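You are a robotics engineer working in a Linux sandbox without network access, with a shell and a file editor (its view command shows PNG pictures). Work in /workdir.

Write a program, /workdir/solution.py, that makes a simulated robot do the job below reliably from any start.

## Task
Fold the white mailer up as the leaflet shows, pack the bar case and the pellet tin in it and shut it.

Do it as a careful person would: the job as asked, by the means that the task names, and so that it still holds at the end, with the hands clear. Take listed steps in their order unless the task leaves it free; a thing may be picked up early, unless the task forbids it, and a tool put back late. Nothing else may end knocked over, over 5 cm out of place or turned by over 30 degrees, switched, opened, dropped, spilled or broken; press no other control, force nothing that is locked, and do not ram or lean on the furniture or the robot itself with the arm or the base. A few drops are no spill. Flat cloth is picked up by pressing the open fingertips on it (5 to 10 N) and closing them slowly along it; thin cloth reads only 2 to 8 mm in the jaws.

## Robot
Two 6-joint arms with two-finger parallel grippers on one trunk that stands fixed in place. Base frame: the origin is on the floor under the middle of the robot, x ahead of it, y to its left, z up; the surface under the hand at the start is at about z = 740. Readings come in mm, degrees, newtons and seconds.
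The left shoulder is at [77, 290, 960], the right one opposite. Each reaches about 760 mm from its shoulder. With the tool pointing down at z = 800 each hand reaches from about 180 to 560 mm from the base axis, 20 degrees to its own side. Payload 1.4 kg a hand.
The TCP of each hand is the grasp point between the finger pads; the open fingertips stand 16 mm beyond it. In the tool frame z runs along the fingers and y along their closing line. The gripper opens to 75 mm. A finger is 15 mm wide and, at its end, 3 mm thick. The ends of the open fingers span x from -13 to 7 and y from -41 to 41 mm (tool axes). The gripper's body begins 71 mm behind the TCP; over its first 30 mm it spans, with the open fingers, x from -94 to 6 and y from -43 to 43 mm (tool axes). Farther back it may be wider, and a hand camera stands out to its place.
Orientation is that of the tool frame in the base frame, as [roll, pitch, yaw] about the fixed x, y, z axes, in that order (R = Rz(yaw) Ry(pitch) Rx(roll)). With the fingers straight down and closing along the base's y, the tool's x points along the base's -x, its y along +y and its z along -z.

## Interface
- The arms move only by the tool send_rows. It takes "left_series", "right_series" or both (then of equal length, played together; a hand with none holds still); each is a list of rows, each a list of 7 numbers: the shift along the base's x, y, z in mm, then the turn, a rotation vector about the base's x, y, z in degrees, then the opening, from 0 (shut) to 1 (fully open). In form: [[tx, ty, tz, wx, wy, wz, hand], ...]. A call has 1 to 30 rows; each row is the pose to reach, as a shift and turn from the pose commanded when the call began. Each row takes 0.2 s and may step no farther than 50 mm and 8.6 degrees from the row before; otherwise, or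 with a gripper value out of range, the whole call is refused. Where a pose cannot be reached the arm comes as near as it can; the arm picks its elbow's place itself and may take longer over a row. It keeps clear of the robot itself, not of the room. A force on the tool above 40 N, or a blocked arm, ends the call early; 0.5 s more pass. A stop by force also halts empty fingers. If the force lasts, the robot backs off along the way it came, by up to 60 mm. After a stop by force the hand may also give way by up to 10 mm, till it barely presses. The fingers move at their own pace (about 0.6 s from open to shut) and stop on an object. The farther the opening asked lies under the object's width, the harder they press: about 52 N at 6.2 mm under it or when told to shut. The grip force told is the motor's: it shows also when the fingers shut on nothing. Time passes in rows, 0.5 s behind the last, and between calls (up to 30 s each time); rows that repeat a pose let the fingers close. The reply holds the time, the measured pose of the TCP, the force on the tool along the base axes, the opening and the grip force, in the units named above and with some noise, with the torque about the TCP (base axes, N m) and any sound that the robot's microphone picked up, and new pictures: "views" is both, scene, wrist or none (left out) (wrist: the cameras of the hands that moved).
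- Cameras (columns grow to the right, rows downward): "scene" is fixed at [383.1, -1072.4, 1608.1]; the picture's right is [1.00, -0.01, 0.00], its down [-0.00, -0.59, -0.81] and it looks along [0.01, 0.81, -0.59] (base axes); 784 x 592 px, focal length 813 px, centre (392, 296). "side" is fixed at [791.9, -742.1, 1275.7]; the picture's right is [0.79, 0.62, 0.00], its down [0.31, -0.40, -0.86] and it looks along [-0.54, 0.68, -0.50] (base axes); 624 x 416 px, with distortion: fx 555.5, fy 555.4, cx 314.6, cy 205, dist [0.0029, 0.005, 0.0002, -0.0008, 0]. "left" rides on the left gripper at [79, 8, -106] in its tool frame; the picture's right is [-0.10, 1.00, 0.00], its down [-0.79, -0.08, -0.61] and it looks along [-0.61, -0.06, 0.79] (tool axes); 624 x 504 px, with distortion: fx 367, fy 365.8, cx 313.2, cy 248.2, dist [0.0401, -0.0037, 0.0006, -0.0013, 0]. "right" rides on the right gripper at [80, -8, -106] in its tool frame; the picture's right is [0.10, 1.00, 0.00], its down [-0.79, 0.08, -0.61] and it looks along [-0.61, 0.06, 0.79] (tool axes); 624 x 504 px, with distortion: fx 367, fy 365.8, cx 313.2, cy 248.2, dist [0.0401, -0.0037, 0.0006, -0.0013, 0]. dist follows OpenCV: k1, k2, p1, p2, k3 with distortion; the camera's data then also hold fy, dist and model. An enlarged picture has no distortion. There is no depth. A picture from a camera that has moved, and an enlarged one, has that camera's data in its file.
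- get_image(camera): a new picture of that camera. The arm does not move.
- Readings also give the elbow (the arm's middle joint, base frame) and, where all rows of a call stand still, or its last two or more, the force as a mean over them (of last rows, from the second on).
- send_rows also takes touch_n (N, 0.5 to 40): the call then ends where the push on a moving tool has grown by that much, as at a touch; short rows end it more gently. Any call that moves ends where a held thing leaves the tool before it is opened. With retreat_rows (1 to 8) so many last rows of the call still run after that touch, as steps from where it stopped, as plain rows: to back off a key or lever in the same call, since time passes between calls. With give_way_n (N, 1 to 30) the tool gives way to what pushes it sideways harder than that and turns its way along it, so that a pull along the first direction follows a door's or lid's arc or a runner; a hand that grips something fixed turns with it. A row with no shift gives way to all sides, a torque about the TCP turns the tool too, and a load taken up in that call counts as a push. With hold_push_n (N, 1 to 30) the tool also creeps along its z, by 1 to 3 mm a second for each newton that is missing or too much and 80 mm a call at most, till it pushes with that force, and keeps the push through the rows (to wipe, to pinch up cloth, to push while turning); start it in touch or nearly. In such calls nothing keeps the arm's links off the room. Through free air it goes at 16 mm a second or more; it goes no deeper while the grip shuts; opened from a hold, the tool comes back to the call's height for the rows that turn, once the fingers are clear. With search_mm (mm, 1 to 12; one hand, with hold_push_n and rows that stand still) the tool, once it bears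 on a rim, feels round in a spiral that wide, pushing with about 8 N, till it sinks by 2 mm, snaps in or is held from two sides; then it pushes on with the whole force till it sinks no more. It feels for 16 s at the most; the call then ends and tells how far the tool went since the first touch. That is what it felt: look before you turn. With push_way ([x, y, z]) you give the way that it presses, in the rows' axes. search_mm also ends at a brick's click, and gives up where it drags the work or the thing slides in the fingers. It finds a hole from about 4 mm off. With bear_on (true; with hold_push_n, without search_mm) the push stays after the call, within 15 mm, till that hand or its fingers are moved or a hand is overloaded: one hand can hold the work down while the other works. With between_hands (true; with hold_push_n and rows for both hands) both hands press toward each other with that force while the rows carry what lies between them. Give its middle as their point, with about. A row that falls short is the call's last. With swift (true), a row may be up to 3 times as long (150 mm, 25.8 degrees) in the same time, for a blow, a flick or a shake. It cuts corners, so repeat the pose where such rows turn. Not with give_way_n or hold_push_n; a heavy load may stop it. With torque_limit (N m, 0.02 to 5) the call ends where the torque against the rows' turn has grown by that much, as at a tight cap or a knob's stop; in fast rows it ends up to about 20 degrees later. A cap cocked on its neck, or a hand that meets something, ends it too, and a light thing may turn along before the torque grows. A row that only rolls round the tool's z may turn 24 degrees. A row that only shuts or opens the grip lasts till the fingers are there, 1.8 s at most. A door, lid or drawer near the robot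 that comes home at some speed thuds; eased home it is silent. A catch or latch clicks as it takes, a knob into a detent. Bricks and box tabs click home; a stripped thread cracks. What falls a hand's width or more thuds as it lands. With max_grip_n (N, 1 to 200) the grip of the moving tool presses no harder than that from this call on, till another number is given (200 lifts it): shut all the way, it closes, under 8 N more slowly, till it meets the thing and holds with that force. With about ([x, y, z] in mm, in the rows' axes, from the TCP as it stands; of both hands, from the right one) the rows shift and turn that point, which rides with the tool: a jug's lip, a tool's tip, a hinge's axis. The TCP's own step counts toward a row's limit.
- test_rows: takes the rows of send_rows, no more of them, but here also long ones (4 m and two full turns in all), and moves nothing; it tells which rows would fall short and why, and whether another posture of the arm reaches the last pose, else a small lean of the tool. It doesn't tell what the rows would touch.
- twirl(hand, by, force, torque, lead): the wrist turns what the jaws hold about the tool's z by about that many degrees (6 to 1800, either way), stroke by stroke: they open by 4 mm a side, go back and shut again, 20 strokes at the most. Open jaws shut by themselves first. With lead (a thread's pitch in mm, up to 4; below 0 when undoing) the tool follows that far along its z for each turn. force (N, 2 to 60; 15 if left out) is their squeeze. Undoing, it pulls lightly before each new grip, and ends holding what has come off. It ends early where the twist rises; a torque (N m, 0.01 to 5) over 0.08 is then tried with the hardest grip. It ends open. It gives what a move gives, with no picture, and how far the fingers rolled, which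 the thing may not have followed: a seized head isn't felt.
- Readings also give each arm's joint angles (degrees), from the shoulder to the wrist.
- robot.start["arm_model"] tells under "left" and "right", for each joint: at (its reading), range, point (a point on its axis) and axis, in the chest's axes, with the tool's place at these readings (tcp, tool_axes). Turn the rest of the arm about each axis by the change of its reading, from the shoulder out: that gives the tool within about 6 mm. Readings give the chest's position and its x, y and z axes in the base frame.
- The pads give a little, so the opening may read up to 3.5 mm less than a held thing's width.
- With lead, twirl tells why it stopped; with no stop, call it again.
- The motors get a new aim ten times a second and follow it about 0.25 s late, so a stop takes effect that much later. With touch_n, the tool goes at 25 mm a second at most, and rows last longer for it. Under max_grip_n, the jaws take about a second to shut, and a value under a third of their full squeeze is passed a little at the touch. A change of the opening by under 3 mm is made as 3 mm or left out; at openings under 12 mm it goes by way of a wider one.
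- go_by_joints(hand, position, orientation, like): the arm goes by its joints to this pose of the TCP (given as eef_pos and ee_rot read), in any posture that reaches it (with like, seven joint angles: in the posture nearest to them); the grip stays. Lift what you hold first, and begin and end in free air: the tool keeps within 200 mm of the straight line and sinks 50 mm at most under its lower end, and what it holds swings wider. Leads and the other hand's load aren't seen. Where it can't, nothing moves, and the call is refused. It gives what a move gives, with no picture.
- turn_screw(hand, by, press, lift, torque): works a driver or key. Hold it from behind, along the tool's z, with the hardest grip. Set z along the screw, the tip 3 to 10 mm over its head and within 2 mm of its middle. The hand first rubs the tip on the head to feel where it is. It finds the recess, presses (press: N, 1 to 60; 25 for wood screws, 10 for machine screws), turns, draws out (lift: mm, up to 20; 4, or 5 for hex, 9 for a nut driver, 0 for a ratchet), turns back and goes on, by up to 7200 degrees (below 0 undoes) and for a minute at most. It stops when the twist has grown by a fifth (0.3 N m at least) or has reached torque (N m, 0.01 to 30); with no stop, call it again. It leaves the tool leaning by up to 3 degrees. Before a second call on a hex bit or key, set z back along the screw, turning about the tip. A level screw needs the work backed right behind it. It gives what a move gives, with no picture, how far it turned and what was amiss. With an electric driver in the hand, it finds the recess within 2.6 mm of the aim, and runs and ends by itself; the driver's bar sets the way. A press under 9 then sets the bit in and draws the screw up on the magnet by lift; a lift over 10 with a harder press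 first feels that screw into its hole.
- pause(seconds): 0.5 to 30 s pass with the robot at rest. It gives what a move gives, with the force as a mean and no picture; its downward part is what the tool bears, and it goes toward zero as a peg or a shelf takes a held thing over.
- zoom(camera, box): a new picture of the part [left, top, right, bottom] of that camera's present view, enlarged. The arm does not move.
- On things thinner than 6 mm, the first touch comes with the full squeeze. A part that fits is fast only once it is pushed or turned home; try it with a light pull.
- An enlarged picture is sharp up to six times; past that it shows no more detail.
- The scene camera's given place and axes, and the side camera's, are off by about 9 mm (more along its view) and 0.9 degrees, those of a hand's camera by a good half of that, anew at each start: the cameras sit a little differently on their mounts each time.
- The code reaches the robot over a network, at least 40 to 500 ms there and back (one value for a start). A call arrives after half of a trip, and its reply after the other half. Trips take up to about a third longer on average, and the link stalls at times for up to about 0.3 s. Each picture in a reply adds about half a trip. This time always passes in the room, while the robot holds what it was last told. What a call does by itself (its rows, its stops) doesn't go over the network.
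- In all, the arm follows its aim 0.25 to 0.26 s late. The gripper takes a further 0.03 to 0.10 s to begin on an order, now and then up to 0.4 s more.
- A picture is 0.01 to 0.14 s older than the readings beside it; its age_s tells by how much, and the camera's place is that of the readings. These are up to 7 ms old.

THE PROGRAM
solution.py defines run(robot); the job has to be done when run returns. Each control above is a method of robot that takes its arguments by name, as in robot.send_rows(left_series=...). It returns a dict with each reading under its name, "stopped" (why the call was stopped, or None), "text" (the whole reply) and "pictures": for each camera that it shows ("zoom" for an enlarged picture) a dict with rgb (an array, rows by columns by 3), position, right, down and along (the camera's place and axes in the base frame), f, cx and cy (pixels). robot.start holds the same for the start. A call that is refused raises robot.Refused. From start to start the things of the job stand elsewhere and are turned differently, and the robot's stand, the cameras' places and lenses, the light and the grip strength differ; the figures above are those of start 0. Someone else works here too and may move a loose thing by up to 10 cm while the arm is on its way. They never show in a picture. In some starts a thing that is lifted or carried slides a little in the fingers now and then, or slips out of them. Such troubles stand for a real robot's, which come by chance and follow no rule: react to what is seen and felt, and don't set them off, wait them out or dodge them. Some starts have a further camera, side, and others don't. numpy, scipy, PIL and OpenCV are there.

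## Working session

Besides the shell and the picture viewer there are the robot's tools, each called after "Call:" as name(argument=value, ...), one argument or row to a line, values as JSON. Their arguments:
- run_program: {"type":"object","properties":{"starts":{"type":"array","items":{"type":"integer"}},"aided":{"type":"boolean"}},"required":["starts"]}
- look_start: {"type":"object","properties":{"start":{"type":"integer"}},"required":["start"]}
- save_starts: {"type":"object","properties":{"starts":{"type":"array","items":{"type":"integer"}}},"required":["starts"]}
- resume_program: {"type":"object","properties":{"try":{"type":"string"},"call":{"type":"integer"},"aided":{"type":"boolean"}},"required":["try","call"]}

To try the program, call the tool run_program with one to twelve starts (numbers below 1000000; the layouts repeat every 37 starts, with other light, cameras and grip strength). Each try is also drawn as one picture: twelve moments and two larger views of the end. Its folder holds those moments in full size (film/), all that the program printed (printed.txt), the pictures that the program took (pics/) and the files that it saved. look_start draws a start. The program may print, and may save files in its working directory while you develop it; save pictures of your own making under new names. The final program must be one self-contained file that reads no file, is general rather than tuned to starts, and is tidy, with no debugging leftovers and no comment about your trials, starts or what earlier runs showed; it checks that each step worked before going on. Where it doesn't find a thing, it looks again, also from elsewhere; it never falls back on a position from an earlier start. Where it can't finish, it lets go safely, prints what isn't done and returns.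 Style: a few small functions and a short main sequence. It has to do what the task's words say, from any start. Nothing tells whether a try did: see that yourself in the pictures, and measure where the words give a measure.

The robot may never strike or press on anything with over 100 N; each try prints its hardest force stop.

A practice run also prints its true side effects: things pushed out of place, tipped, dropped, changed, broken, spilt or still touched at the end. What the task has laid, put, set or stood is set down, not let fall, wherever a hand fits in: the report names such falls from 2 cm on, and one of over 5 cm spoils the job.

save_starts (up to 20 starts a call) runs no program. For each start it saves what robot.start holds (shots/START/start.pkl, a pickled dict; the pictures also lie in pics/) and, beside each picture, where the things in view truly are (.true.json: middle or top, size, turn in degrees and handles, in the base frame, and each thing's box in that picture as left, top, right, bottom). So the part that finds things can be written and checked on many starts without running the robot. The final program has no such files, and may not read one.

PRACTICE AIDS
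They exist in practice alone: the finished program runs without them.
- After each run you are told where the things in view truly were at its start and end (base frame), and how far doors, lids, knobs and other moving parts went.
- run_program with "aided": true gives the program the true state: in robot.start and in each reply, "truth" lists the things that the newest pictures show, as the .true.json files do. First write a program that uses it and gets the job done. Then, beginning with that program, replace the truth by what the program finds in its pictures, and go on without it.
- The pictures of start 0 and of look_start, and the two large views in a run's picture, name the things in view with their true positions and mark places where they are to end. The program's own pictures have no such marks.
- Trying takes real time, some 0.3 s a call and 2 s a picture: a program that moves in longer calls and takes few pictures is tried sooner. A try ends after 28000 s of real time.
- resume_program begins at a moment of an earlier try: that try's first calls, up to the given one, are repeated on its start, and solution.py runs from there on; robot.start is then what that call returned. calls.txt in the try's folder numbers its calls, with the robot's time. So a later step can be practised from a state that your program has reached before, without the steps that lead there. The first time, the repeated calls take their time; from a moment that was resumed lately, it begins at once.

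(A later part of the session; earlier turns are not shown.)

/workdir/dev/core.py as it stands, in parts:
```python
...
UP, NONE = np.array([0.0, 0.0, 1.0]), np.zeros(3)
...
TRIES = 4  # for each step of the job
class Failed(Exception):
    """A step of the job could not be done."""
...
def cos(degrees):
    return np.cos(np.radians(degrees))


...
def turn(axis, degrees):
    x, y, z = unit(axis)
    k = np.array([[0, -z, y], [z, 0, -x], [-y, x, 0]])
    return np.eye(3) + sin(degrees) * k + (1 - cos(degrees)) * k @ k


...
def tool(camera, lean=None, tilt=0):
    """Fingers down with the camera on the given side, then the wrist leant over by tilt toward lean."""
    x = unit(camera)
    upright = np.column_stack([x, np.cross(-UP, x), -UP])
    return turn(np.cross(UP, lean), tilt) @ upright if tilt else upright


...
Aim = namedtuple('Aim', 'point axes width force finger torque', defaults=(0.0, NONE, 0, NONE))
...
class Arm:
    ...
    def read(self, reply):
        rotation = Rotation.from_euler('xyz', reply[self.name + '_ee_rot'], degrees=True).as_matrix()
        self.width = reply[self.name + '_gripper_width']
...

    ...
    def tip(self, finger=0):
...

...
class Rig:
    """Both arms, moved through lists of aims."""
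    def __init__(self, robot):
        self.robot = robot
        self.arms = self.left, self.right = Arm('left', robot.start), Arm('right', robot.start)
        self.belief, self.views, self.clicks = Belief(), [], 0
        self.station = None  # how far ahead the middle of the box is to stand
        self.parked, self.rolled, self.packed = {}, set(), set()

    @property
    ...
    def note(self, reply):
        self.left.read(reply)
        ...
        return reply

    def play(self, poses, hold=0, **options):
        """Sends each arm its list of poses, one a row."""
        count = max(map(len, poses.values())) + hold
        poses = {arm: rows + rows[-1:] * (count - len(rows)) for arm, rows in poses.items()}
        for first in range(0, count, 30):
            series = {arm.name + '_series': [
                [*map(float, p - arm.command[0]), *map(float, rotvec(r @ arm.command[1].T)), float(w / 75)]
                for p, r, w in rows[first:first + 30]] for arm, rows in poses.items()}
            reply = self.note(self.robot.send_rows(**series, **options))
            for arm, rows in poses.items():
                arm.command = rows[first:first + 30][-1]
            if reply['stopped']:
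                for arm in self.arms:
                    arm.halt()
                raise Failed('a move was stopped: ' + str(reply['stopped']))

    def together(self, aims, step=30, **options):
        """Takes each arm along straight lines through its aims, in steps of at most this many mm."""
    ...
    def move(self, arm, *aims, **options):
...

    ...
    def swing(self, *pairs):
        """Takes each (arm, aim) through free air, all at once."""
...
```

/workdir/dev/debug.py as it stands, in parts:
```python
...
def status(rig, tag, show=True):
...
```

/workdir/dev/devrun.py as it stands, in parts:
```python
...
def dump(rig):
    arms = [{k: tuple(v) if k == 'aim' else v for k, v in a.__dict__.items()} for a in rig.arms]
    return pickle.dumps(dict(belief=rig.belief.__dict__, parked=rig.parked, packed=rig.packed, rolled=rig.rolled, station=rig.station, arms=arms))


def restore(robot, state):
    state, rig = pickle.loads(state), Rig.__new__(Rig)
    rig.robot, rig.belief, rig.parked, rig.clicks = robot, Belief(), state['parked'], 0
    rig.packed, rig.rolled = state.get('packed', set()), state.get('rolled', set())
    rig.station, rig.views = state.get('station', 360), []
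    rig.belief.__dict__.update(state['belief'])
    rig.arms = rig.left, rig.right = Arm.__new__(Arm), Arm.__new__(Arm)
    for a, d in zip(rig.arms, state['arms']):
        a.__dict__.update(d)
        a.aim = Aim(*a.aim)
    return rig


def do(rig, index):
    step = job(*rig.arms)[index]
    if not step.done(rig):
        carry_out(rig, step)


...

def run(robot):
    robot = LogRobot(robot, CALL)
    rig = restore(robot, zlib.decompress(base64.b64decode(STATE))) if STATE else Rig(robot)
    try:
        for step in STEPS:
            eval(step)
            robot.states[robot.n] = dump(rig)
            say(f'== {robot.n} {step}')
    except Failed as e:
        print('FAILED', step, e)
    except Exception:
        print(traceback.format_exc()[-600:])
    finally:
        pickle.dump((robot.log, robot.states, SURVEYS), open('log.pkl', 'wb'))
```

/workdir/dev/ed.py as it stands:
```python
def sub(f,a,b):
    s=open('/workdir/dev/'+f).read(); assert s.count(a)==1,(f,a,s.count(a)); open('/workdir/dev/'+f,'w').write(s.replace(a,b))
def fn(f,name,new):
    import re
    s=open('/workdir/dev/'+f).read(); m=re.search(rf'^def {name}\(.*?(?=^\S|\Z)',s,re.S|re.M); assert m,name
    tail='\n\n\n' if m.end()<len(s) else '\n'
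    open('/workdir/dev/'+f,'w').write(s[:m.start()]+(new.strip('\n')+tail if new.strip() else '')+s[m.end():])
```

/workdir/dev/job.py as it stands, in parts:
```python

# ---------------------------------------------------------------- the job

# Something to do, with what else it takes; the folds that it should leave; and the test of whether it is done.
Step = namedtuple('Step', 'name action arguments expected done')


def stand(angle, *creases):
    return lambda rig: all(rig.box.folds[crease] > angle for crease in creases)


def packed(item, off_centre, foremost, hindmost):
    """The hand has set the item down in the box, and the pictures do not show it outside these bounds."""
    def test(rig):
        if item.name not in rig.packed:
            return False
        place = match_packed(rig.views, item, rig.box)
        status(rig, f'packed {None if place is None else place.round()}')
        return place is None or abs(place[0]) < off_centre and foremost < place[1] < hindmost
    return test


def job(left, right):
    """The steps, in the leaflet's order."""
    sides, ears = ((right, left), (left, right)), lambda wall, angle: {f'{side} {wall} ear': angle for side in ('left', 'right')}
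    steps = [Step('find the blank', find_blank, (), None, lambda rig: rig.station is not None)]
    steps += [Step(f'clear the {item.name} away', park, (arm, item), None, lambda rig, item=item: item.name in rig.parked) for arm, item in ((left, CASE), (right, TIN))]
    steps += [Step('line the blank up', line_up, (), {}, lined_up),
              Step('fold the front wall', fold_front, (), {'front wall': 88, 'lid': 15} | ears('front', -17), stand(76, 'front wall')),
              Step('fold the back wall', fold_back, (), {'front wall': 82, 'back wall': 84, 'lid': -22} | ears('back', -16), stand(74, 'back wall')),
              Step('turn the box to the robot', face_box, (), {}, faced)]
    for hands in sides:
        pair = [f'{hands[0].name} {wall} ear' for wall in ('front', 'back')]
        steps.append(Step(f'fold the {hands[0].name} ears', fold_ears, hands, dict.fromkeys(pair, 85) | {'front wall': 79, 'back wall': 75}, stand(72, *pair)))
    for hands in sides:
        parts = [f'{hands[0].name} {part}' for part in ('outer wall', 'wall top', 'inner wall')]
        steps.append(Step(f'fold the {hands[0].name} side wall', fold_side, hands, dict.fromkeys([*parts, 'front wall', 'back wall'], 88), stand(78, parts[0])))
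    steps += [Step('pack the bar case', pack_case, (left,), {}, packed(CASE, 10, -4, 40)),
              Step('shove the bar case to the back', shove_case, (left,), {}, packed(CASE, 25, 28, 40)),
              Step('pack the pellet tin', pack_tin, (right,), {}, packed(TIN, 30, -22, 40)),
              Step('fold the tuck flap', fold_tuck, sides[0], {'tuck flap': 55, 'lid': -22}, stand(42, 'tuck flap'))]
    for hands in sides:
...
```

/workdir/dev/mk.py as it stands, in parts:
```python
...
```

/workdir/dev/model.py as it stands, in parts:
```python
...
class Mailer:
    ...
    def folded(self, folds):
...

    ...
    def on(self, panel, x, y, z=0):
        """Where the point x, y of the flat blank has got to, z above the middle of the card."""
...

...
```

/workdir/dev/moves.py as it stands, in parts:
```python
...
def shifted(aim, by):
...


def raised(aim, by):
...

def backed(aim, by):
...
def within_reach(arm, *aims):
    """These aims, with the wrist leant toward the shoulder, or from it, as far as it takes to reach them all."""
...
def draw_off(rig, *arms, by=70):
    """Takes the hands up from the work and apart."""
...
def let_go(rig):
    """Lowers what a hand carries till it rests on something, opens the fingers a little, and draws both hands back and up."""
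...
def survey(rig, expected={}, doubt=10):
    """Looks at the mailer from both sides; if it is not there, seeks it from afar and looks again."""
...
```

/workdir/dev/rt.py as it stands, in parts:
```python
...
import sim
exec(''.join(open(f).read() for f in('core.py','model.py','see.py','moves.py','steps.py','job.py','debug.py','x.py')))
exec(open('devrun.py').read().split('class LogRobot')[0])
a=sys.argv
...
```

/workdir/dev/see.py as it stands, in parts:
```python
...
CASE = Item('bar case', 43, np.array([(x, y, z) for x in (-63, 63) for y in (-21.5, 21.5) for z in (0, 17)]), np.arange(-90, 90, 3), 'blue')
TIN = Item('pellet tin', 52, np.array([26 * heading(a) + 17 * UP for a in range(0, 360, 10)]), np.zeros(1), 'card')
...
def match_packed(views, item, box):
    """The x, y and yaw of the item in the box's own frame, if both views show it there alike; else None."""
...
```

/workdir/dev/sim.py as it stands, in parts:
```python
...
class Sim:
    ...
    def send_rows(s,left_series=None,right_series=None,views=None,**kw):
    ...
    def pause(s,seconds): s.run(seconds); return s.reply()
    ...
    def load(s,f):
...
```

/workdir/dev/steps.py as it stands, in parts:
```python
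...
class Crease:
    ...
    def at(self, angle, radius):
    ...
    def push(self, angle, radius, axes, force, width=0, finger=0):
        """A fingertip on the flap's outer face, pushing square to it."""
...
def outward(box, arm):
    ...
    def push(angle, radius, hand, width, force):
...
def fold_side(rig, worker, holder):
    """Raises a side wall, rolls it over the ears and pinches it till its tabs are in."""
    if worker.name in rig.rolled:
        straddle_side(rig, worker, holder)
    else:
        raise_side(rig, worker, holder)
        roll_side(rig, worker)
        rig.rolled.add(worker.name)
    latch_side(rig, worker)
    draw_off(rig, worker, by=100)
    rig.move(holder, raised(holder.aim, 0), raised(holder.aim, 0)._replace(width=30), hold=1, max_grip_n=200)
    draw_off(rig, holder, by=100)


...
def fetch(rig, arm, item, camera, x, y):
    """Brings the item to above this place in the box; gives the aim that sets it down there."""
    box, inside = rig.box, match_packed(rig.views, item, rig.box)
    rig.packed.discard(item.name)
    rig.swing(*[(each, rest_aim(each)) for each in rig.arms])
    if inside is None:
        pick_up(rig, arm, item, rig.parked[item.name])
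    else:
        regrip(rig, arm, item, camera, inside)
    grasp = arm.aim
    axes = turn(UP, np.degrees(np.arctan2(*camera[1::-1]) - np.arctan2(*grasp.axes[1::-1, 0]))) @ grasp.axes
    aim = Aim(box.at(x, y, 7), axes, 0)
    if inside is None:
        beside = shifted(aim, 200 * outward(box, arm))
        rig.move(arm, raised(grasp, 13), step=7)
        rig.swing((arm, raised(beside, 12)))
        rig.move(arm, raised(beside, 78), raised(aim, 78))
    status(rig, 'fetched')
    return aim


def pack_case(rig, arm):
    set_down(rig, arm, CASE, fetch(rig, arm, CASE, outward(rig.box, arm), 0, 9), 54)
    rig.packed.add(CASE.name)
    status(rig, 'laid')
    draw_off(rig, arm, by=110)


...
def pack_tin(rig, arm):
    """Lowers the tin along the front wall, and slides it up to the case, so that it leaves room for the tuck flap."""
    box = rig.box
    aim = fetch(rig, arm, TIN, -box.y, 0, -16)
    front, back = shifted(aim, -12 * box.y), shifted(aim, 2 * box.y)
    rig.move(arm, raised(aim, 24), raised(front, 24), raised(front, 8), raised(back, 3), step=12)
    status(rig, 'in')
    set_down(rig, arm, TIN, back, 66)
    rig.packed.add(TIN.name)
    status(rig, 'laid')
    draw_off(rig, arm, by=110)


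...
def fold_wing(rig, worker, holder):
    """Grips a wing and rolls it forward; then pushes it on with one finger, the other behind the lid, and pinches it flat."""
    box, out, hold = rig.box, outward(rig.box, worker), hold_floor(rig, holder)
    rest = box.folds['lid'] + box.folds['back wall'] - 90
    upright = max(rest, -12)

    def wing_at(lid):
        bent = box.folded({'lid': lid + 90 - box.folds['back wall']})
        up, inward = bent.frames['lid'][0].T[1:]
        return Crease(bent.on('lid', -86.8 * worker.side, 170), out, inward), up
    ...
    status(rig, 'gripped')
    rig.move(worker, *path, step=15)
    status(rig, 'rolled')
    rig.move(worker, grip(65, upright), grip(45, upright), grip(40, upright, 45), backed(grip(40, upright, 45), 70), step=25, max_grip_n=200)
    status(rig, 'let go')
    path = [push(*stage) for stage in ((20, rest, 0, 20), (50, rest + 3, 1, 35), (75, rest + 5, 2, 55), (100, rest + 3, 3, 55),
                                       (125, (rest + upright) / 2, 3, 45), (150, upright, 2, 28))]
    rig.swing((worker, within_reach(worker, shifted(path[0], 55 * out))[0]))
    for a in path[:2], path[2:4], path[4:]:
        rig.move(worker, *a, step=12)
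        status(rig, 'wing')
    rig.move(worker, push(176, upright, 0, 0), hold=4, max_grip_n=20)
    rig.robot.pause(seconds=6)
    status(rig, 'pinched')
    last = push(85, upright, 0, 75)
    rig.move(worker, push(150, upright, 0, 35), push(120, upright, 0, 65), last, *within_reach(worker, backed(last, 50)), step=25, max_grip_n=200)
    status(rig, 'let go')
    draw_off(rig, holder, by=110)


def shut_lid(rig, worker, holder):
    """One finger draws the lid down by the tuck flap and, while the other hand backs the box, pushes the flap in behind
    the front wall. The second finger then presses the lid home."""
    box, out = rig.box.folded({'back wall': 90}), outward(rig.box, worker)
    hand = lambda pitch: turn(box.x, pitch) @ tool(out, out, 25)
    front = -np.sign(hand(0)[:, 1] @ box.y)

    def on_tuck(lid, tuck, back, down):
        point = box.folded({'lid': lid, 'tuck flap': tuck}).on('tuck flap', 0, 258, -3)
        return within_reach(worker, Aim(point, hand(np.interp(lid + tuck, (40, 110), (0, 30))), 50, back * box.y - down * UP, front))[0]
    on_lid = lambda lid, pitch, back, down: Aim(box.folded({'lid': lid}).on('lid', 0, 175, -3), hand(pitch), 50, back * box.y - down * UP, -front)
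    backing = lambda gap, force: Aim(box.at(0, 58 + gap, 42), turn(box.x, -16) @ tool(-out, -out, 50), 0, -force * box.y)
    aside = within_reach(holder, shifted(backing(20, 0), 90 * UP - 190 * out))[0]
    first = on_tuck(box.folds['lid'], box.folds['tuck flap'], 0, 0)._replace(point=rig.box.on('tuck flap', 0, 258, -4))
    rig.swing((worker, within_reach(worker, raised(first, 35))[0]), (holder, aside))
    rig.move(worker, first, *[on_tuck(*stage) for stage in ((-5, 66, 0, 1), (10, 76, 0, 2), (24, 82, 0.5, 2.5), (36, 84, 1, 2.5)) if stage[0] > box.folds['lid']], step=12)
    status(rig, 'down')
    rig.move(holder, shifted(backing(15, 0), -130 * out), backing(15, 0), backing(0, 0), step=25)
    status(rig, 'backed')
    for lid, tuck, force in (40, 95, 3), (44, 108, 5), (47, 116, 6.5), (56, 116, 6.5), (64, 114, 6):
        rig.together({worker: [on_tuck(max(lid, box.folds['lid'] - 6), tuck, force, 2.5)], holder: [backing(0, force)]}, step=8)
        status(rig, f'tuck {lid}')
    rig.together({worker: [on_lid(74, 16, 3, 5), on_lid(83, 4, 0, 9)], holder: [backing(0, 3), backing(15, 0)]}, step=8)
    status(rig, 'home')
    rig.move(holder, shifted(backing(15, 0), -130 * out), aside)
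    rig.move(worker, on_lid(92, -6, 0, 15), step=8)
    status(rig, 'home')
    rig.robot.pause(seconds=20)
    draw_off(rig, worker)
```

View /workdir/runs/031_start32/film.png

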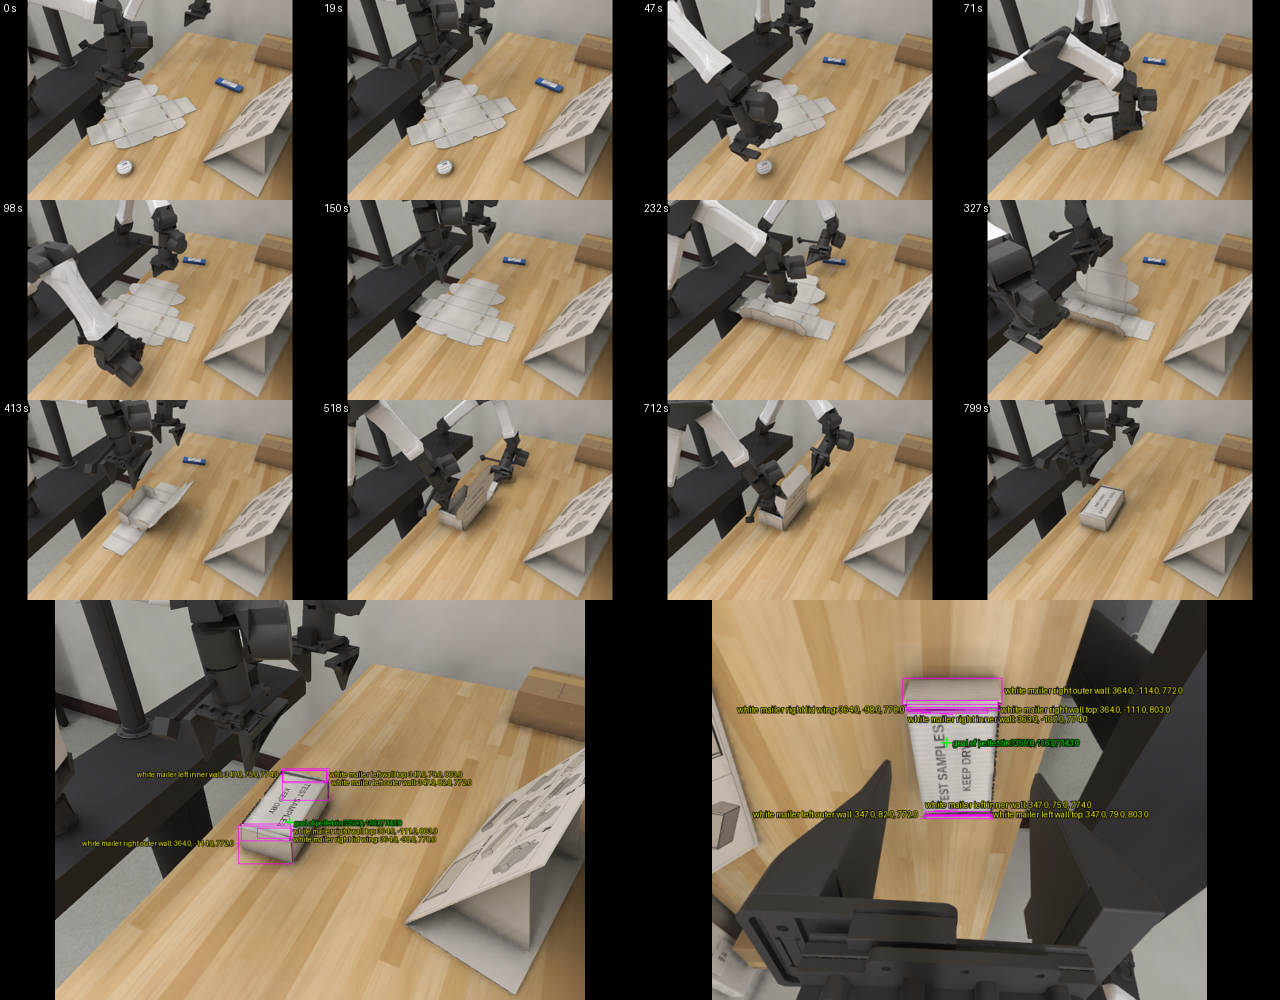

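```bash
cd /workdir/dev; export OMP_NUM_THREADS=1; python3 - <<'E'
from ed import *
sub('steps.py',"""    for a in path[:2], path[2:4], path[4:]:
        rig.move(worker, *a, step=12)
        status(rig, 'wing')
    rig.move(worker, push(176, upright, 0, 0), hold=4, max_grip_n=20)
    rig.robot.pause(seconds=6)
""","""    rig.move(worker, *path, push(165, upright, 0, 12), step=12)
    rig.robot.pause(seconds=6)
""")
sub('steps.py',"*within_reach(worker, backed(last, 50)), step=25, max_grip_n=200)","*within_reach(worker, backed(last, 50)), step=25)")
sub('steps.py',"and pinches it flat.","and pinches it nearly flat.")
E
timeout 560 python3 rt.py packed x '14..17' 2>&1 | cut -c1-150 | grep -E '^(pinched|seen|FAIL|Try|home)'; python3 mk.py '0..17'
```

```text
seen: box 362,4,-89 FW82 BW85 lid-20 TF55 RFE79 RBE81 ROW85 RWT62 RIW83 LFE80 LBE81 LOW86 LWT77 LIW85 | lid-19 RLW-0
pinched: BW87 lid-12 RLW165 @b-1,31,10,0 @p1,-16,10 | R 59,61,119 e 6,2,0 F -4,-4,-1 w13
seen: box 364,5,-87 FW82 BW85 lid-19 TF55 RFE80 RBE81 RLW90 ROW86 RWT62 RIW83 LFE80 LBE81 LOW88 LWT76 LIW85 | RLW90
pinched: at364,5,-88 BW87 lid-11 LLW165 @b-1,31,10,0 @p2,-17,10 | L -58,61,119 e -5,2,0 F 4,-3,-1 w13
seen: box 366,5,-88 FW82 BW85 lid-19 TF55 RFE80 RBE81 RLW90 ROW86 RWT61 RIW83 LFE80 LBE81 LLW89 LOW88 LWT75 LIW85 | LLW90
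home: at348,2,-87 lid13 TF120 @b-1,31,10,0 @p2,-16,10 | L 1,72,43 e 1,-1,1 F 0,5,-1 | R -2,32,87 e -2,37,14 F -1,-1,-8 w52 right finger 2 x lid right 
home: lid5 @b-1,31,10,1 @p2,-17,10 | L -191,80,135 e -1,2,3 F -1,2,1 | R -2,36,87 e -2,42,23 F -2,2,-21 w52 right rail x tuck flap
seen: box 297,-59,-90 FW85 BW84 lid6 TF77 RFE80 RBE83 RLW91 ROW86 RWT61 RIW83 LFE79 LBE80 LLW91 LOW90 LWT75 LIW85 | | R 86,85,260 e 0,1,5 F -1,2,1
home: at309,-60,-79 lid-17 TF140 @b-0,31,10,0 @p3,-17,10 | L -13,110,48 e -13,37,6 F 6,-5,-1 | R -10,96,165 e -10,101,92 F -12,5,-30 w52 left rail x l
home: at303,-60,-79 tilt2 BW84 lid55 TF134 @b-1,31,9,0 @p2,-18,11 | L -190,80,135 e -0,2,3 F -1,2,1 | R -12,40,90 e -12,46,26 F -3,5,-23 w53 left rail
seen: box 273,-70,-82 FW81 BW88 lid22 TF85 RFE80 RBE83 RLW92 ROW92 RWT61 RIW83 LFE83 LBE83 LLW91 LOW67 LWT75 LIW85 |
home: at289,-66,-68 tilt50 lid71 TF102 @b0,28,-18,0 t50 @p2,-2,19 t50 | L -10,104,38 e -10,31,-4 F 5,-2,0 | R -11,77,139 e -11,83,66 F -7,4,-25 w50 le
home: at298,-61,-68 tilt63 FW90 lid69 TF114 RWT89 LWT89 @b0,22,-24,0 t63 @p2,1,19 t63 | L -190,80,134 e 0,2,2 F -1,1,1 | R -21,109,130 e -21,115,66 F 
seen: box 265,-71,-71 FW85 BW83 lid45 TF81 RFE81 RBE82 RLW93 ROW90 RWT61 RIW83 LFE83 LBE83 LLW91 LOW69 LWT75 LIW85 |
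home: at242,-78,-65 BW90 lid22 TF135 @p2,-17,10 | L 1,71,43 e 1,-2,1 F 2,3,-1 | R -1,24,84 e -1,30,11 F 1,1,-8 w52 right rail x tuck flap ('right plat
home: at244,-78,-65 tilt18 BW84 lid42 @b-0,33,0,0 t18 @p2,-13,15 t18 | L -189,79,134 e 1,1,2 F -2,1,1 | R -4,50,79 e -4,56,15 F 2,-2,-14 w52 right rai
FAILED the mailer was lost from sight
```

```bash
cd /workdir/dev; cat > jumps.py <<'E'
import pickle,sys,glob,numpy as np
for f in sorted(sum((glob.glob(f'../runs/{p}*/log.pkl') for p in sys.argv[1:]),[])):
    L=pickle.load(open(f,'rb'))[0]; last={}; out=[]; hands=None
    for n,k,r,c in L:
        if 'left_eef_pos' in r: prev,hands=hands,[(np.array(r[h+'_eef_pos']),r[h+'_gripper_width']) for h in('left','right')]
        for x in r.get('truth') or []:
            if x['name'] in('white mailer','bar case','pellet tin'):
                p=np.array(x['centre'])
                if x['name'] in last and np.linalg.norm(p-last[x['name']])>12:
                    near=min(np.linalg.norm(p-h) for h,w in hands); held=any(np.linalg.norm(p-h)<30 and 35<w<56 for h,w in hands)
                    if not held and (x['name']!='white mailer' or min(h[2] for h,w in hands+prev)>800): out.append(f"{c}:{x['name'][:5]} {np.round(p-last[x['name']])} near{near:.0f}")
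                last[x['name']]=p
    print(f.split('/')[2],*out[:5])
E
python3 jumps.py 029 030 031; grep -hE '^(bar case|pellet tin|trouble)' ../runs/031_start20/status.txt | head -5 | cut -c1-120; python3 - <<'E'
import pickle
L=pickle.load(open('/workdir/runs/031_start20/log.pkl','rb'))[0]
for n,k,r,c in L:
    if 22<=c<=36: print(c,n,r.get('left_eef_pos'),r.get('left_gripper_width'),r.get('left_grip_force'),r.get('heard'),[(x['centre'],x['yaw'],x['tilt']) for x in r.get('truth') or [] if x['name']=='bar case'])
E
```

```text
029_start0
029_start14
029_start25 20:bar c [-137.   14.    0.] near35
029_start3
029_start32
029_start8
030_start0 21:bar c [-14. -47.   0.] near52 23:bar c [-12.  -3.   0.] near88 199:bar c [17.  0.  2.] near50 270:white [14. -1.  0.] near108 270:bar c [13.  0.  0.] near114
030_start14 202:bar c [16.  0.  1.] near49 272:white [16. -4.  0.] near106 272:bar c [16. -3.  0.] near111 272:pelle [16. -5.  0.] near91
030_start25 20:bar c [-136.   14.    0.] near35 197:bar c [18.  0.  2.] near52 267:white [12. -3.  0.] near108 267:bar c [12. -3.  0.] near110 267:pelle [12. -3.  0.] near95
030_start3 184:bar c [-10. -86.   0.] near78 199:bar c [15.  2.  1.] near45
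030_start32
030_start8
031_start11 35:pelle [ 74. -26.   0.] near87 319:bar c [21.  0.  1.] near50 366:white [-33.  -7.   0.] near313 366:bar c [-33. -13.   0.] near301 366:pelle [-35.  -3.   0.] near308
031_start14
031_start20 25:bar c [ -1.   7. -16.] near73
031_start25 21:bar c [-137.   13.    0.] near35
031_start27 22:bar c [ 31. -42.   0.] near53 23:bar c [-7. 20.  0.] near34 24:bar c [ 10. -20.   0.] near90
031_start30 34:pelle [-143.  -26.    1.] near34 235:bar c [21.  0.  2.] near52
031_start32 232:bar c [18.  0.  1.] near61
031_start35
031_start5
031_start8 302:bar c [17. -3.  1.] near48
bar case [425. 291.  65.] [429.  289.   63.9]: box 475,44,158 | | L 142,-189,80 e 1,0,-1 F 0,-0,-1
trouble:
bar case [425. 297.  66.] [428. 296.  66.]: | L 144,-195,81 e 1,-0,-0 F -0,-0,-0
pellet tin [ 524. -265.    0.] [ 525. -265.    0.]: | L 85,-84,256 e 1,1,1 F -1,-1,0
trouble: RIW9 RWT81 ROW80 RFE88 FW85 | R 68,-8,72 e -5,-3,-3 F -1,-0,-1 w72
22 send_rows [414.8, 288.1, 757.7] 75.0 0.0 None [([419.0, 293.0, 748.0], -116.0, 0)]
23 send_rows [413.1, 288.9, 755.7] 42.4 23.3 None [([417.0, 294.0, 749.0], -115.0, 0)]
24 send_rows [416.0, 289.4, 771.8] 42.4 22.9 None [([420.0, 294.0, 764.0], -115.0, 0)]
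25 send_rows [397.0, 366.3, 772.1] 30.8 0.0 None [([419.0, 301.0, 748.0], -114.0, 0)]
26 send_rows [395.9, 366.0, 754.5] 0.0 15.4 None [([419.0, 301.0, 748.0], -114.0, 0)]
27 send_rows [400.4, 365.9, 755.0] 19.8 0.0 None [([419.0, 301.0, 748.0], -114.0, 0)]
28 send_rows [393.6, 354.5, 883.7] 20.0 0.2 None [([419.0, 301.0, 748.0], -114.0, 0)]
29 send_rows [393.7, 354.4, 883.5] 20.0 0.0 None [([419.0, 301.0, 748.0], -114.0, 0)]
30 get_image None None None None [([419.0, 301.0, 748.0], -114.0, 0)]
31 send_rows [319.3, 326.9, 941.6] 75.0 0.1 None [([419.0, 301.0, 748.0], -114.0, 0)]
32 get_image None None None None [([419.0, 301.0, 748.0], -114.0, 0)]
33 send_rows [403.1, 278.3, 835.1] 75.0 0.0 None [([419.0, 301.0, 748.0], -114.0, 0)]
34 get_image None None None None [([419.0, 301.0, 748.0], -114.0, 0)]
35 send_rows [413.5, 297.3, 756.7] 75.0 0.0 None [([419.0, 301.0, 748.0], -114.0, 0)]
36 send_rows [412.1, 297.1, 755.2] 42.4 24.0 None [([416.0, 302.0, 749.0], -114.0, 0)]
```

```bash
cd /workdir/dev; export OMP_NUM_THREADS=1; python3 - <<'E'
from ed import *
sub('steps.py',"""push(165, upright, 0, 12), step=12)
    rig.robot.pause(seconds=6)
""","""push(172, upright, 0, 8), hold=5, step=12)
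""")
fn('steps.py','shut_lid','''
def shut_lid(rig, worker, holder):
    """One finger draws the lid down by the tuck flap and, while the other hand backs the box, pushes the flap in behind
    the front wall. The second finger then presses the lid home."""
    box, out = rig.box.folded({'back wall': 90}), outward(rig.box, worker)
    hand = lambda pitch: turn(box.x, pitch) @ tool(out, out, 25)
    front, start = -np.sign(hand(0)[:, 1] @ box.y), box.folds['lid']

    def on_tuck(lid, tuck, back, down):
        point = box.folded({'lid': lid, 'tuck flap': tuck}).on('tuck flap', 0, 258, -3)
        return within_reach(worker, Aim(point, hand(np.interp(lid + tuck, (40, 110), (0, 30))), 50, back * box.y - down * UP, front))[0]

    def check(slack):
        status(rig, 'lid')
        if worker.tip(worker.aim.finger)[2] > worker.aim.point[2] + slack:
            raise Failed('the lid does not come down')
    on_lid = lambda lid, pitch, back, down: Aim(box.folded({'lid': lid}).on('lid', 0, 175, -3), hand(pitch), 50, back * box.y - down * UP, -front)
    backing = lambda gap, force: Aim(box.at(0, 58 + gap, 42), turn(box.x, -16) @ tool(-out, -out, 50), 0, -force * box.y)
    aside = within_reach(holder, shifted(backing(20, 0), 90 * UP - 190 * out))[0]
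    first = on_tuck(start, box.folds['tuck flap'], 0, 0)._replace(point=rig.box.on('tuck flap', 0, 258, -4))
    rig.swing((worker, within_reach(worker, raised(first, 35))[0]), (holder, aside))
    rig.move(worker, first, *[on_tuck(*stage) for stage in ((-5, 66, 0, 1), (10, 76, 0, 2), (24, 82, 0.5, 2.5), (36, 84, 1, 2.5)) if stage[0] > start], step=12)
    check(14)
    rig.move(holder, shifted(backing(15, 0), -130 * out), backing(15, 0), backing(0, 0), step=25)
    for lid, tuck, force in (40, 95, 3), (44, 108, 5), (47, 116, 6.5), (56, 116, 6.5), (64, 114, 6):
        rig.together({worker: [on_tuck(max(lid, start - 6), tuck, force, 2.5)], holder: [backing(0, force)]}, step=8)
        check(18)
    rig.together({worker: [on_lid(74, 16, 3, 5), on_lid(83, 4, 0, 9)], holder: [backing(0, 3), backing(15, 0)]}, step=8)
    check(10)
    rig.move(holder, shifted(backing(15, 0), -130 * out), aside)
    rig.move(worker, on_lid(92, -6, 0, 15), step=8)
    rig.robot.pause(seconds=20)
    check(9)
    rig.felt.add('lid home')
    draw_off(rig, worker)
''')
s=open('steps.py').read()
s=s.replace("worker.name in rig.rolled","worker.name + ' side rolled' in rig.felt").replace("rig.rolled.add(worker.name)","rig.felt.add(worker.name + ' side rolled')")
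s=s.replace("rig.packed.discard(item.name)","rig.felt.discard(item.name + ' set down')").replace("rig.packed.add(CASE.name)","rig.felt.add(CASE.name + ' set down')").replace("rig.packed.add(TIN.name)","rig.felt.add(TIN.name + ' set down')")
open('steps.py','w').write(s)
fn('steps.py','faced','''
def faced(slack, skew):
    return lambda rig: abs(rig.box.centre[:2] - (rig.station + 5, 0)).max() < slack and rig.box.y[0] > cos(skew)
''')
sub('core.py',"        self.parked, self.rolled, self.packed = {}, set(), set()\n","        self.parked = {}  # where each item was put aside\n        self.felt = set()  # what the hands have felt to be done\n")
sub('core.py',"""            reply = self.note(self.robot.send_rows(**series, **options))
""","""            try:
                reply = self.note(self.robot.send_rows(**series, **options))
            except self.robot.Refused as refusal:
                raise Failed(f'a move was refused: {refusal}') from None
""")
open('job.py','w').write('''

# ---------------------------------------------------------------- the job

# Something to do, with what else it takes; the folds that it should leave; the test of whether it is done;
# and the steps that have to be done anew before it, should they no longer hold.
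Step = namedtuple('Step', 'name action arguments expected done needs', defaults=[()])


def stand(angle, *creases):
    return lambda rig: all(rig.box.folds[crease] > angle for crease in creases)


def packed(item, off_centre, foremost, hindmost):
    """The hand has set the item down in the box, and the pictures do not show it outside these bounds."""
    def test(rig):
        if item.name + ' set down' not in rig.felt:
            return False
        place = match_packed(rig.views, item, rig.box)
        status(rig, f'packed {None if place is None else place.round()}')
        return place is None or abs(place[0]) < off_centre and foremost < place[1] < hindmost
    return test


def is_shut(rig):
    return 'lid home' in rig.felt and rig.box.folds['lid'] > 75


def while_open(step):
    return step._replace(done=lambda rig: rig.box.folds['lid'] > 30 or step.done(rig))


def opening_steps(left, right):
    steps = [Step('find the blank', find_blank, (), None, lambda rig: rig.station is not None)]
    for arm, item in (left, CASE), (right, TIN):
        steps.append(Step(f'clear the {item.name} away', park, (arm, item), None, lambda rig, item=item: item.name in rig.parked))
    ears = lambda wall: {f'{side} {wall} ear': -17 for side in ('left', 'right')}
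    return steps + [
        Step('line the blank up', line_up, (), {}, lined_up),
        Step('fold the front wall', fold_front, (), {'front wall': 88, 'lid': 15} | ears('front'), stand(76, 'front wall')),
        Step('fold the back wall', fold_back, (), {'front wall': 82, 'back wall': 84, 'lid': -22} | ears('back'), stand(74, 'back wall')),
        Step('turn the box to the robot', face_box, (), {}, faced(20, 7))]


def side_steps(left, right):
    ears, walls = [], []
    for worker, holder in (right, left), (left, right):
        pair = [f'{worker.name} {wall} ear' for wall in ('front', 'back')]
        parts = [f'{worker.name} {part}' for part in ('outer wall', 'wall top', 'inner wall')]
        ears.append(Step(f'fold the {worker.name} ears', fold_ears, (worker, holder),
                         dict.fromkeys(pair, 85) | {'front wall': 79, 'back wall': 72}, stand(72, *pair)))
        walls.append(Step(f'fold the {worker.name} side wall', fold_side, (worker, holder),
                          dict.fromkeys([*parts, 'front wall', 'back wall'], 88), stand(78, parts[0])))
    return ears + walls


def packing_steps(left, right):
    return [Step('pack the bar case', pack_case, (left,), {}, packed(CASE, 10, -4, 40)),
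            Step('shove the bar case to the back', shove_case, (left,), {}, packed(CASE, 25, 28, 40)),
            Step('pack the pellet tin', pack_tin, (right,), {}, packed(TIN, 30, -22, 40))]


def lid_steps(left, right):
    flaps = [Step('fold the tuck flap', fold_tuck, (right, left), {'tuck flap': 55, 'lid': -22}, stand(42, 'tuck flap'))]
    for worker, holder in (right, left), (left, right):
        wing = worker.name + ' lid wing'
        flaps.append(Step(f'fold the {wing}', fold_wing, (worker, holder), {wing: 95, 'lid': -20}, stand(91, wing)))
    return flaps + [Step('shut the lid', shut_lid, (right, left), {'lid': 88, 'tuck flap': 90}, is_shut, tuple(map(while_open, flaps)))]


def job(left, right):
    """The steps, in the leaflet's order."""
    in_reach = while_open(Step('bring the box back within reach', face_box, (), {}, faced(55, 15)))
    later = side_steps(left, right) + packing_steps(left, right) + lid_steps(left, right)
    return opening_steps(left, right) + [step._replace(needs=(in_reach, *step.needs)) for step in later]


def carry_out(rig, step):
    """Does a step and looks at the outcome, again and again till it is done."""
    tries = 0
    while not step.done(rig):
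        if (tries := tries + 1) > TRIES:
            raise Failed(f'it was not possible to {step.name}')
        for need in step.needs:
            carry_out(rig, need)
        try:
            step.action(rig, *step.arguments)
        except Failed as trouble:
            print(f'Trying to {step.name}, {trouble}.')
            status(rig, 'trouble')
            let_go(rig)
        if step.expected is not None:
            survey(rig, step.expected)
            status(rig, 'seen')
''')
open('main.py','w').write('''

def run(robot):
    rig = Rig(robot)
    steps = job(*rig.arms)
    try:
        while steps:
            carry_out(rig, steps[0])
            del steps[0]
        print('The mailer is folded, packed and shut.')
    except Failed as trouble:
        let_go(rig)
        print(f'Giving up: {trouble}. Not done: {"; ".join(step.name for step in steps)}.')
''')
sub('devrun.py',"packed=rig.packed, rolled=rig.rolled,","felt=rig.felt,")
sub('devrun.py',"    rig.packed, rig.rolled = state.get('packed', set()), state.get('rolled', set())\n","    rig.felt = state.get('felt') or {x + ' set down' for x in state.get('packed', ())} | {x + ' side rolled' for x in state.get('rolled', ())}\n")
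sub('devrun.py',"""    step = job(*rig.arms)[index]
    if not step.done(rig):
        carry_out(rig, step)
""","""    carry_out(rig, job(*rig.arms)[index])
""")
open('final.py','w').write('''"""final.py : the self-contained program -> solution.py"""
import re,os,py_compile
os.chdir('/workdir/dev')
s=''.join(open(f).read() for f in('core.py','model.py','see.py','moves.py','steps.py','job.py','main.py'))
s=re.sub(r'^ *status\\(rig, .*\\n','',s,flags=re.M); assert 'status' not in s
open('../solution.py','w').write(s); py_compile.compile('../solution.py',doraise=True); print(len(s.split('\\n')),'lines')
''')
E
timeout 560 python3 rt.py packed x '14..17' 2>&1 | cut -c1-150 | grep -E '^(pinched|seen|FAIL|Try|lid|Trace|  File|\w*Error)'; python3 final.py; python3 mk.py '0..17'
```

```text
seen: box 362,4,-89 FW82 BW85 lid-20 TF55 RFE79 RBE81 ROW85 RWT62 RIW83 LFE80 LBE81 LOW86 LWT77 LIW85 | lid-19 RLW-0
pinched: at363,4,-88 BW86 lid-10 RLW170 @p1,-17,10 | R 58,64,118 e 6,1,1 F -4,3,-2 w10
seen: box 364,5,-88 FW82 BW85 lid-19 TF55 RFE80 RBE81 RLW92 ROW86 RWT61 RIW83 LFE80 LBE81 LOW88 LWT76 LIW85 | RLW92
pinched: at364,4,-88 BW86 lid-10 LLW170 @p2,-17,10 | L -58,64,118 e -6,1,1 F 5,4,-2 w10
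seen: box 365,4,-88 FW82 BW84 lid-19 TF55 RFE80 RBE81 RLW92 ROW86 RWT60 RIW83 LFE80 LBE81 LLW89 LOW88 LWT75 LIW85 | LLW91
pinched: BW90 lid-12 LLW170 @b-1,31,10,0 | L -57,66,118 e -6,2,0 F 4,3,-2 w10
seen: box 370,3,-91 FW82 BW84 lid-18 TF55 RFE80 RBE81 RLW92 ROW86 RWT60 RIW82 LFE80 LBE81 LLW93 LOW88 LWT75 LIW85 | LLW93 @p1,-16,10
lid: BW90 lid38 TF84 @p1,-17,10 | L -192,79,129 e -2,1,-3 F -0,3,1 | R 3,-43,129 e 3,-0,-1 F 2,-2,-3 w50
lid: TF100 | L -0,56,42 e -0,-2,-0 F 0,-7,1 | R 3,-38,121 e 3,5,3 F -1,3,-6 w50
lid: lid34 TF122 | R 1,-26,115 e 1,13,9 F -0,5,-6 w50
lid: at365,3,-90 lid25 TF137 @p2,-16,10 | L -1,53,42 e -1,-5,0 F 0,-10,-0 | R -1,-15,112 e -1,22,14 F 1,4,-5 w50 left rail x lid
lid: at357,1,-89 lid22 TF135 @b-1,30,10,0 @p2,-17,10 | L 0,44,43 e 0,-14,1 F 1,-7,-1 | R 3,-16,95 e 3,25,12 F -0,1,-4 w51 left rail x lid
lid: at356,1,-89 lid27 TF128 @b-1,31,10,0 | R 3,-20,82 e 3,24,12 F 0,0,-5 w51
lid: at353,2,-90 lid13 TF121 @b-1,30,10,0 | L 1,73,43 e 1,-0,1 F 0,6,-0 | R -1,32,87 e -1,37,14 F -2,-1,-8 w52 right finger 2 x lid right rail x tuck 
Trying to shut the lid, the lid does not come down.
seen: box 353,2,-89 FW84 BW83 lid9 TF74 RFE80 RBE80 RLW93 ROW86 RWT59 RIW82 LFE81 LBE81 LLW95 LOW88 LWT74 LIW85 | at352,2,-88 BW84 lid7 TF75 @b0,30,10
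lid: BW90 lid29 TF97 | L -192,77,129 e -2,-1,-3 F 1,-2,-0 | R 5,-42,127 e 5,0,-4 F 2,-3,-2 w50
lid: TF109 | L -0,55,41 e -0,-3,-1 F -0,-6,1 | R 5,-35,118 e 5,7,1 F 0,1,-4 w50
lid: at351,2,-88 lid26 TF127 | R 4,-23,112 e 4,17,7 F 0,3,-5 w50 left rail x lid
lid: at346,2,-87 lid23 TF140 @b-0,30,10,0 | L -1,49,42 e -1,-9,-0 F 1,-9,-0 | R 3,-15,109 e 3,21,11 F 1,3,-5 w50 left rail x lid
lid: at339,0,-86 lid21 TF134 @b-1,31,10,0 | L -1,43,42 e -1,-15,0 F 1,-7,-1 | R 4,-16,95 e 4,25,12 F -1,0,-5 w52 left rail x lid
lid: at338,0,-86 lid27 TF128 @p2,-16,10 | R 4,-20,81 e 4,24,11 F -0,0,-5 w51
lid: at335,1,-87 lid13 TF121 @b-0,30,10,0 @p2,-17,10 | L 1,72,43 e 1,-1,1 F 0,5,-1 | R -0,31,87 e -0,36,14 F -2,-1,-9 w52 right finger 2 x lid right r
Trying to shut the lid, the lid does not come down.
seen: box 336,1,-87 FW84 BW84 lid10 TF79 RFE80 RBE80 RLW93 ROW86 RWT59 RIW82 LFE81 LBE81 LLW95 LOW88 LWT74 LIW85 | at335,0,-87 BW84 lid8 TF80 @b-1,30,
lid: BW90 lid29 TF97 | L -192,77,129 e -2,-1,-3 F 1,-2,-1 | R 5,-42,126 e 5,0,-4 F 2,-3,-2 w50
lid: at334,0,-87 TF110 @b-1,31,10,0 @p2,-16,10 | L -1,55,41 e -1,-3,-1 F -0,-6,1 | R 5,-35,118 e 5,7,1 F 0,1,-4 w50
lid: at332,1,-87 lid26 TF127 @b-0,31,10,0 | L -1,53,42 e -1,-5,-0 F 0,-8,0 | R 4,-23,112 e 4,16,7 F 0,3,-5 w50 left rail x lid
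lid: at327,0,-86 lid22 TF140 @b-1,31,10,0 @p2,-17,10 | L -1,48,42 e -1,-10,0 F 1,-9,-0 | R 3,-16,108 e 3,21,10 F 1,3,-5 w50 left rail x lid
lid: at320,-2,-84 TF135 @p1,-16,10 | L -1,41,42 e -1,-17,0 F 1,-7,-1 | R 5,-16,95 e 5,24,11 F -1,0,-5 w51 left rail x lid
lid: at319,-2,-85 lid27 TF129 @b-1,31,10,1 @p2,-16,10 | R 5,-21,80 e 5,23,11 F -0,0,-4 w51
lid: at317,-1,-85 lid14 TF124 @b-0,30,10,0 @p3,-17,10 | L 1,72,43 e 1,-1,1 F 0,5,-1 | R 1,30,86 e 1,35,14 F -2,-0,-9 w52 left rail x lid right finger 
Trying to shut the lid, the lid does not come down.
seen: box 318,-1,-85 FW82 BW83 lid12 TF82 RFE80 RBE80 RLW93 ROW87 RWT58 RIW82 LFE81 LBE81 LLW96 LOW89 LWT73 LIW85 |
lid: BW90 lid29 TF97 | L -192,77,130 e -2,-1,-2 F 1,-1,-1 | R 6,-42,126 e 6,1,-4 F 2,-3,-2 w50
lid: TF110 | L -1,56,41 e -1,-2,-1 F -0,-6,1 | R 5,-35,118 e 5,7,1 F 0,1,-4 w50
lid: at313,-1,-85 lid26 TF128 @b-0,30,10,0 @p3,-17,10 | L -1,52,42 e -1,-6,-0 F 0,-8,0 | R 4,-24,111 e 4,15,6 F 0,3,-5 w50 left rail x lid
lid: at306,-2,-84 lid22 TF142 @b-1,31,10,0 @p2,-16,10 | L -1,46,42 e -1,-12,0 F 1,-8,-1 | R 3,-16,108 e 3,21,10 F 1,3,-5 w50 left rail x lid
lid: at300,-4,-82 lid20 TF135 @b-1,30,10,0 | L -1,39,42 e -1,-19,0 F 0,-6,-1 | R 5,-17,94 e 5,24,11 F -1,0,-5 w51 left rail x lid
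lid: at299,-4,-83 lid26 TF130 @b-1,31,10,0 | R 5,-21,80 e 5,23,10 F -0,-0,-4 w51
lid: at297,-3,-83 lid13 TF123 @b-0,30,10,0 @p3,-17,10 | L 2,72,43 e 2,-1,1 F 0,4,-1 | R 1,29,87 e 1,34,14 F -2,-0,-10 w51 right finger 2 x lid right r
Trying to shut the lid, the lid does not come down.
seen: box 300,-3,-83 FW83 BW84 lid14 TF84 RFE80 RBE80 RLW94 ROW86 RWT58 RIW82 LFE81 LBE81 LLW96 LOW90 LWT74 LIW85 | at296,-4,-83 BW84 TF87 @b-1,31,10,
FAILED it was not possible to shut the lid
1447 lines
```

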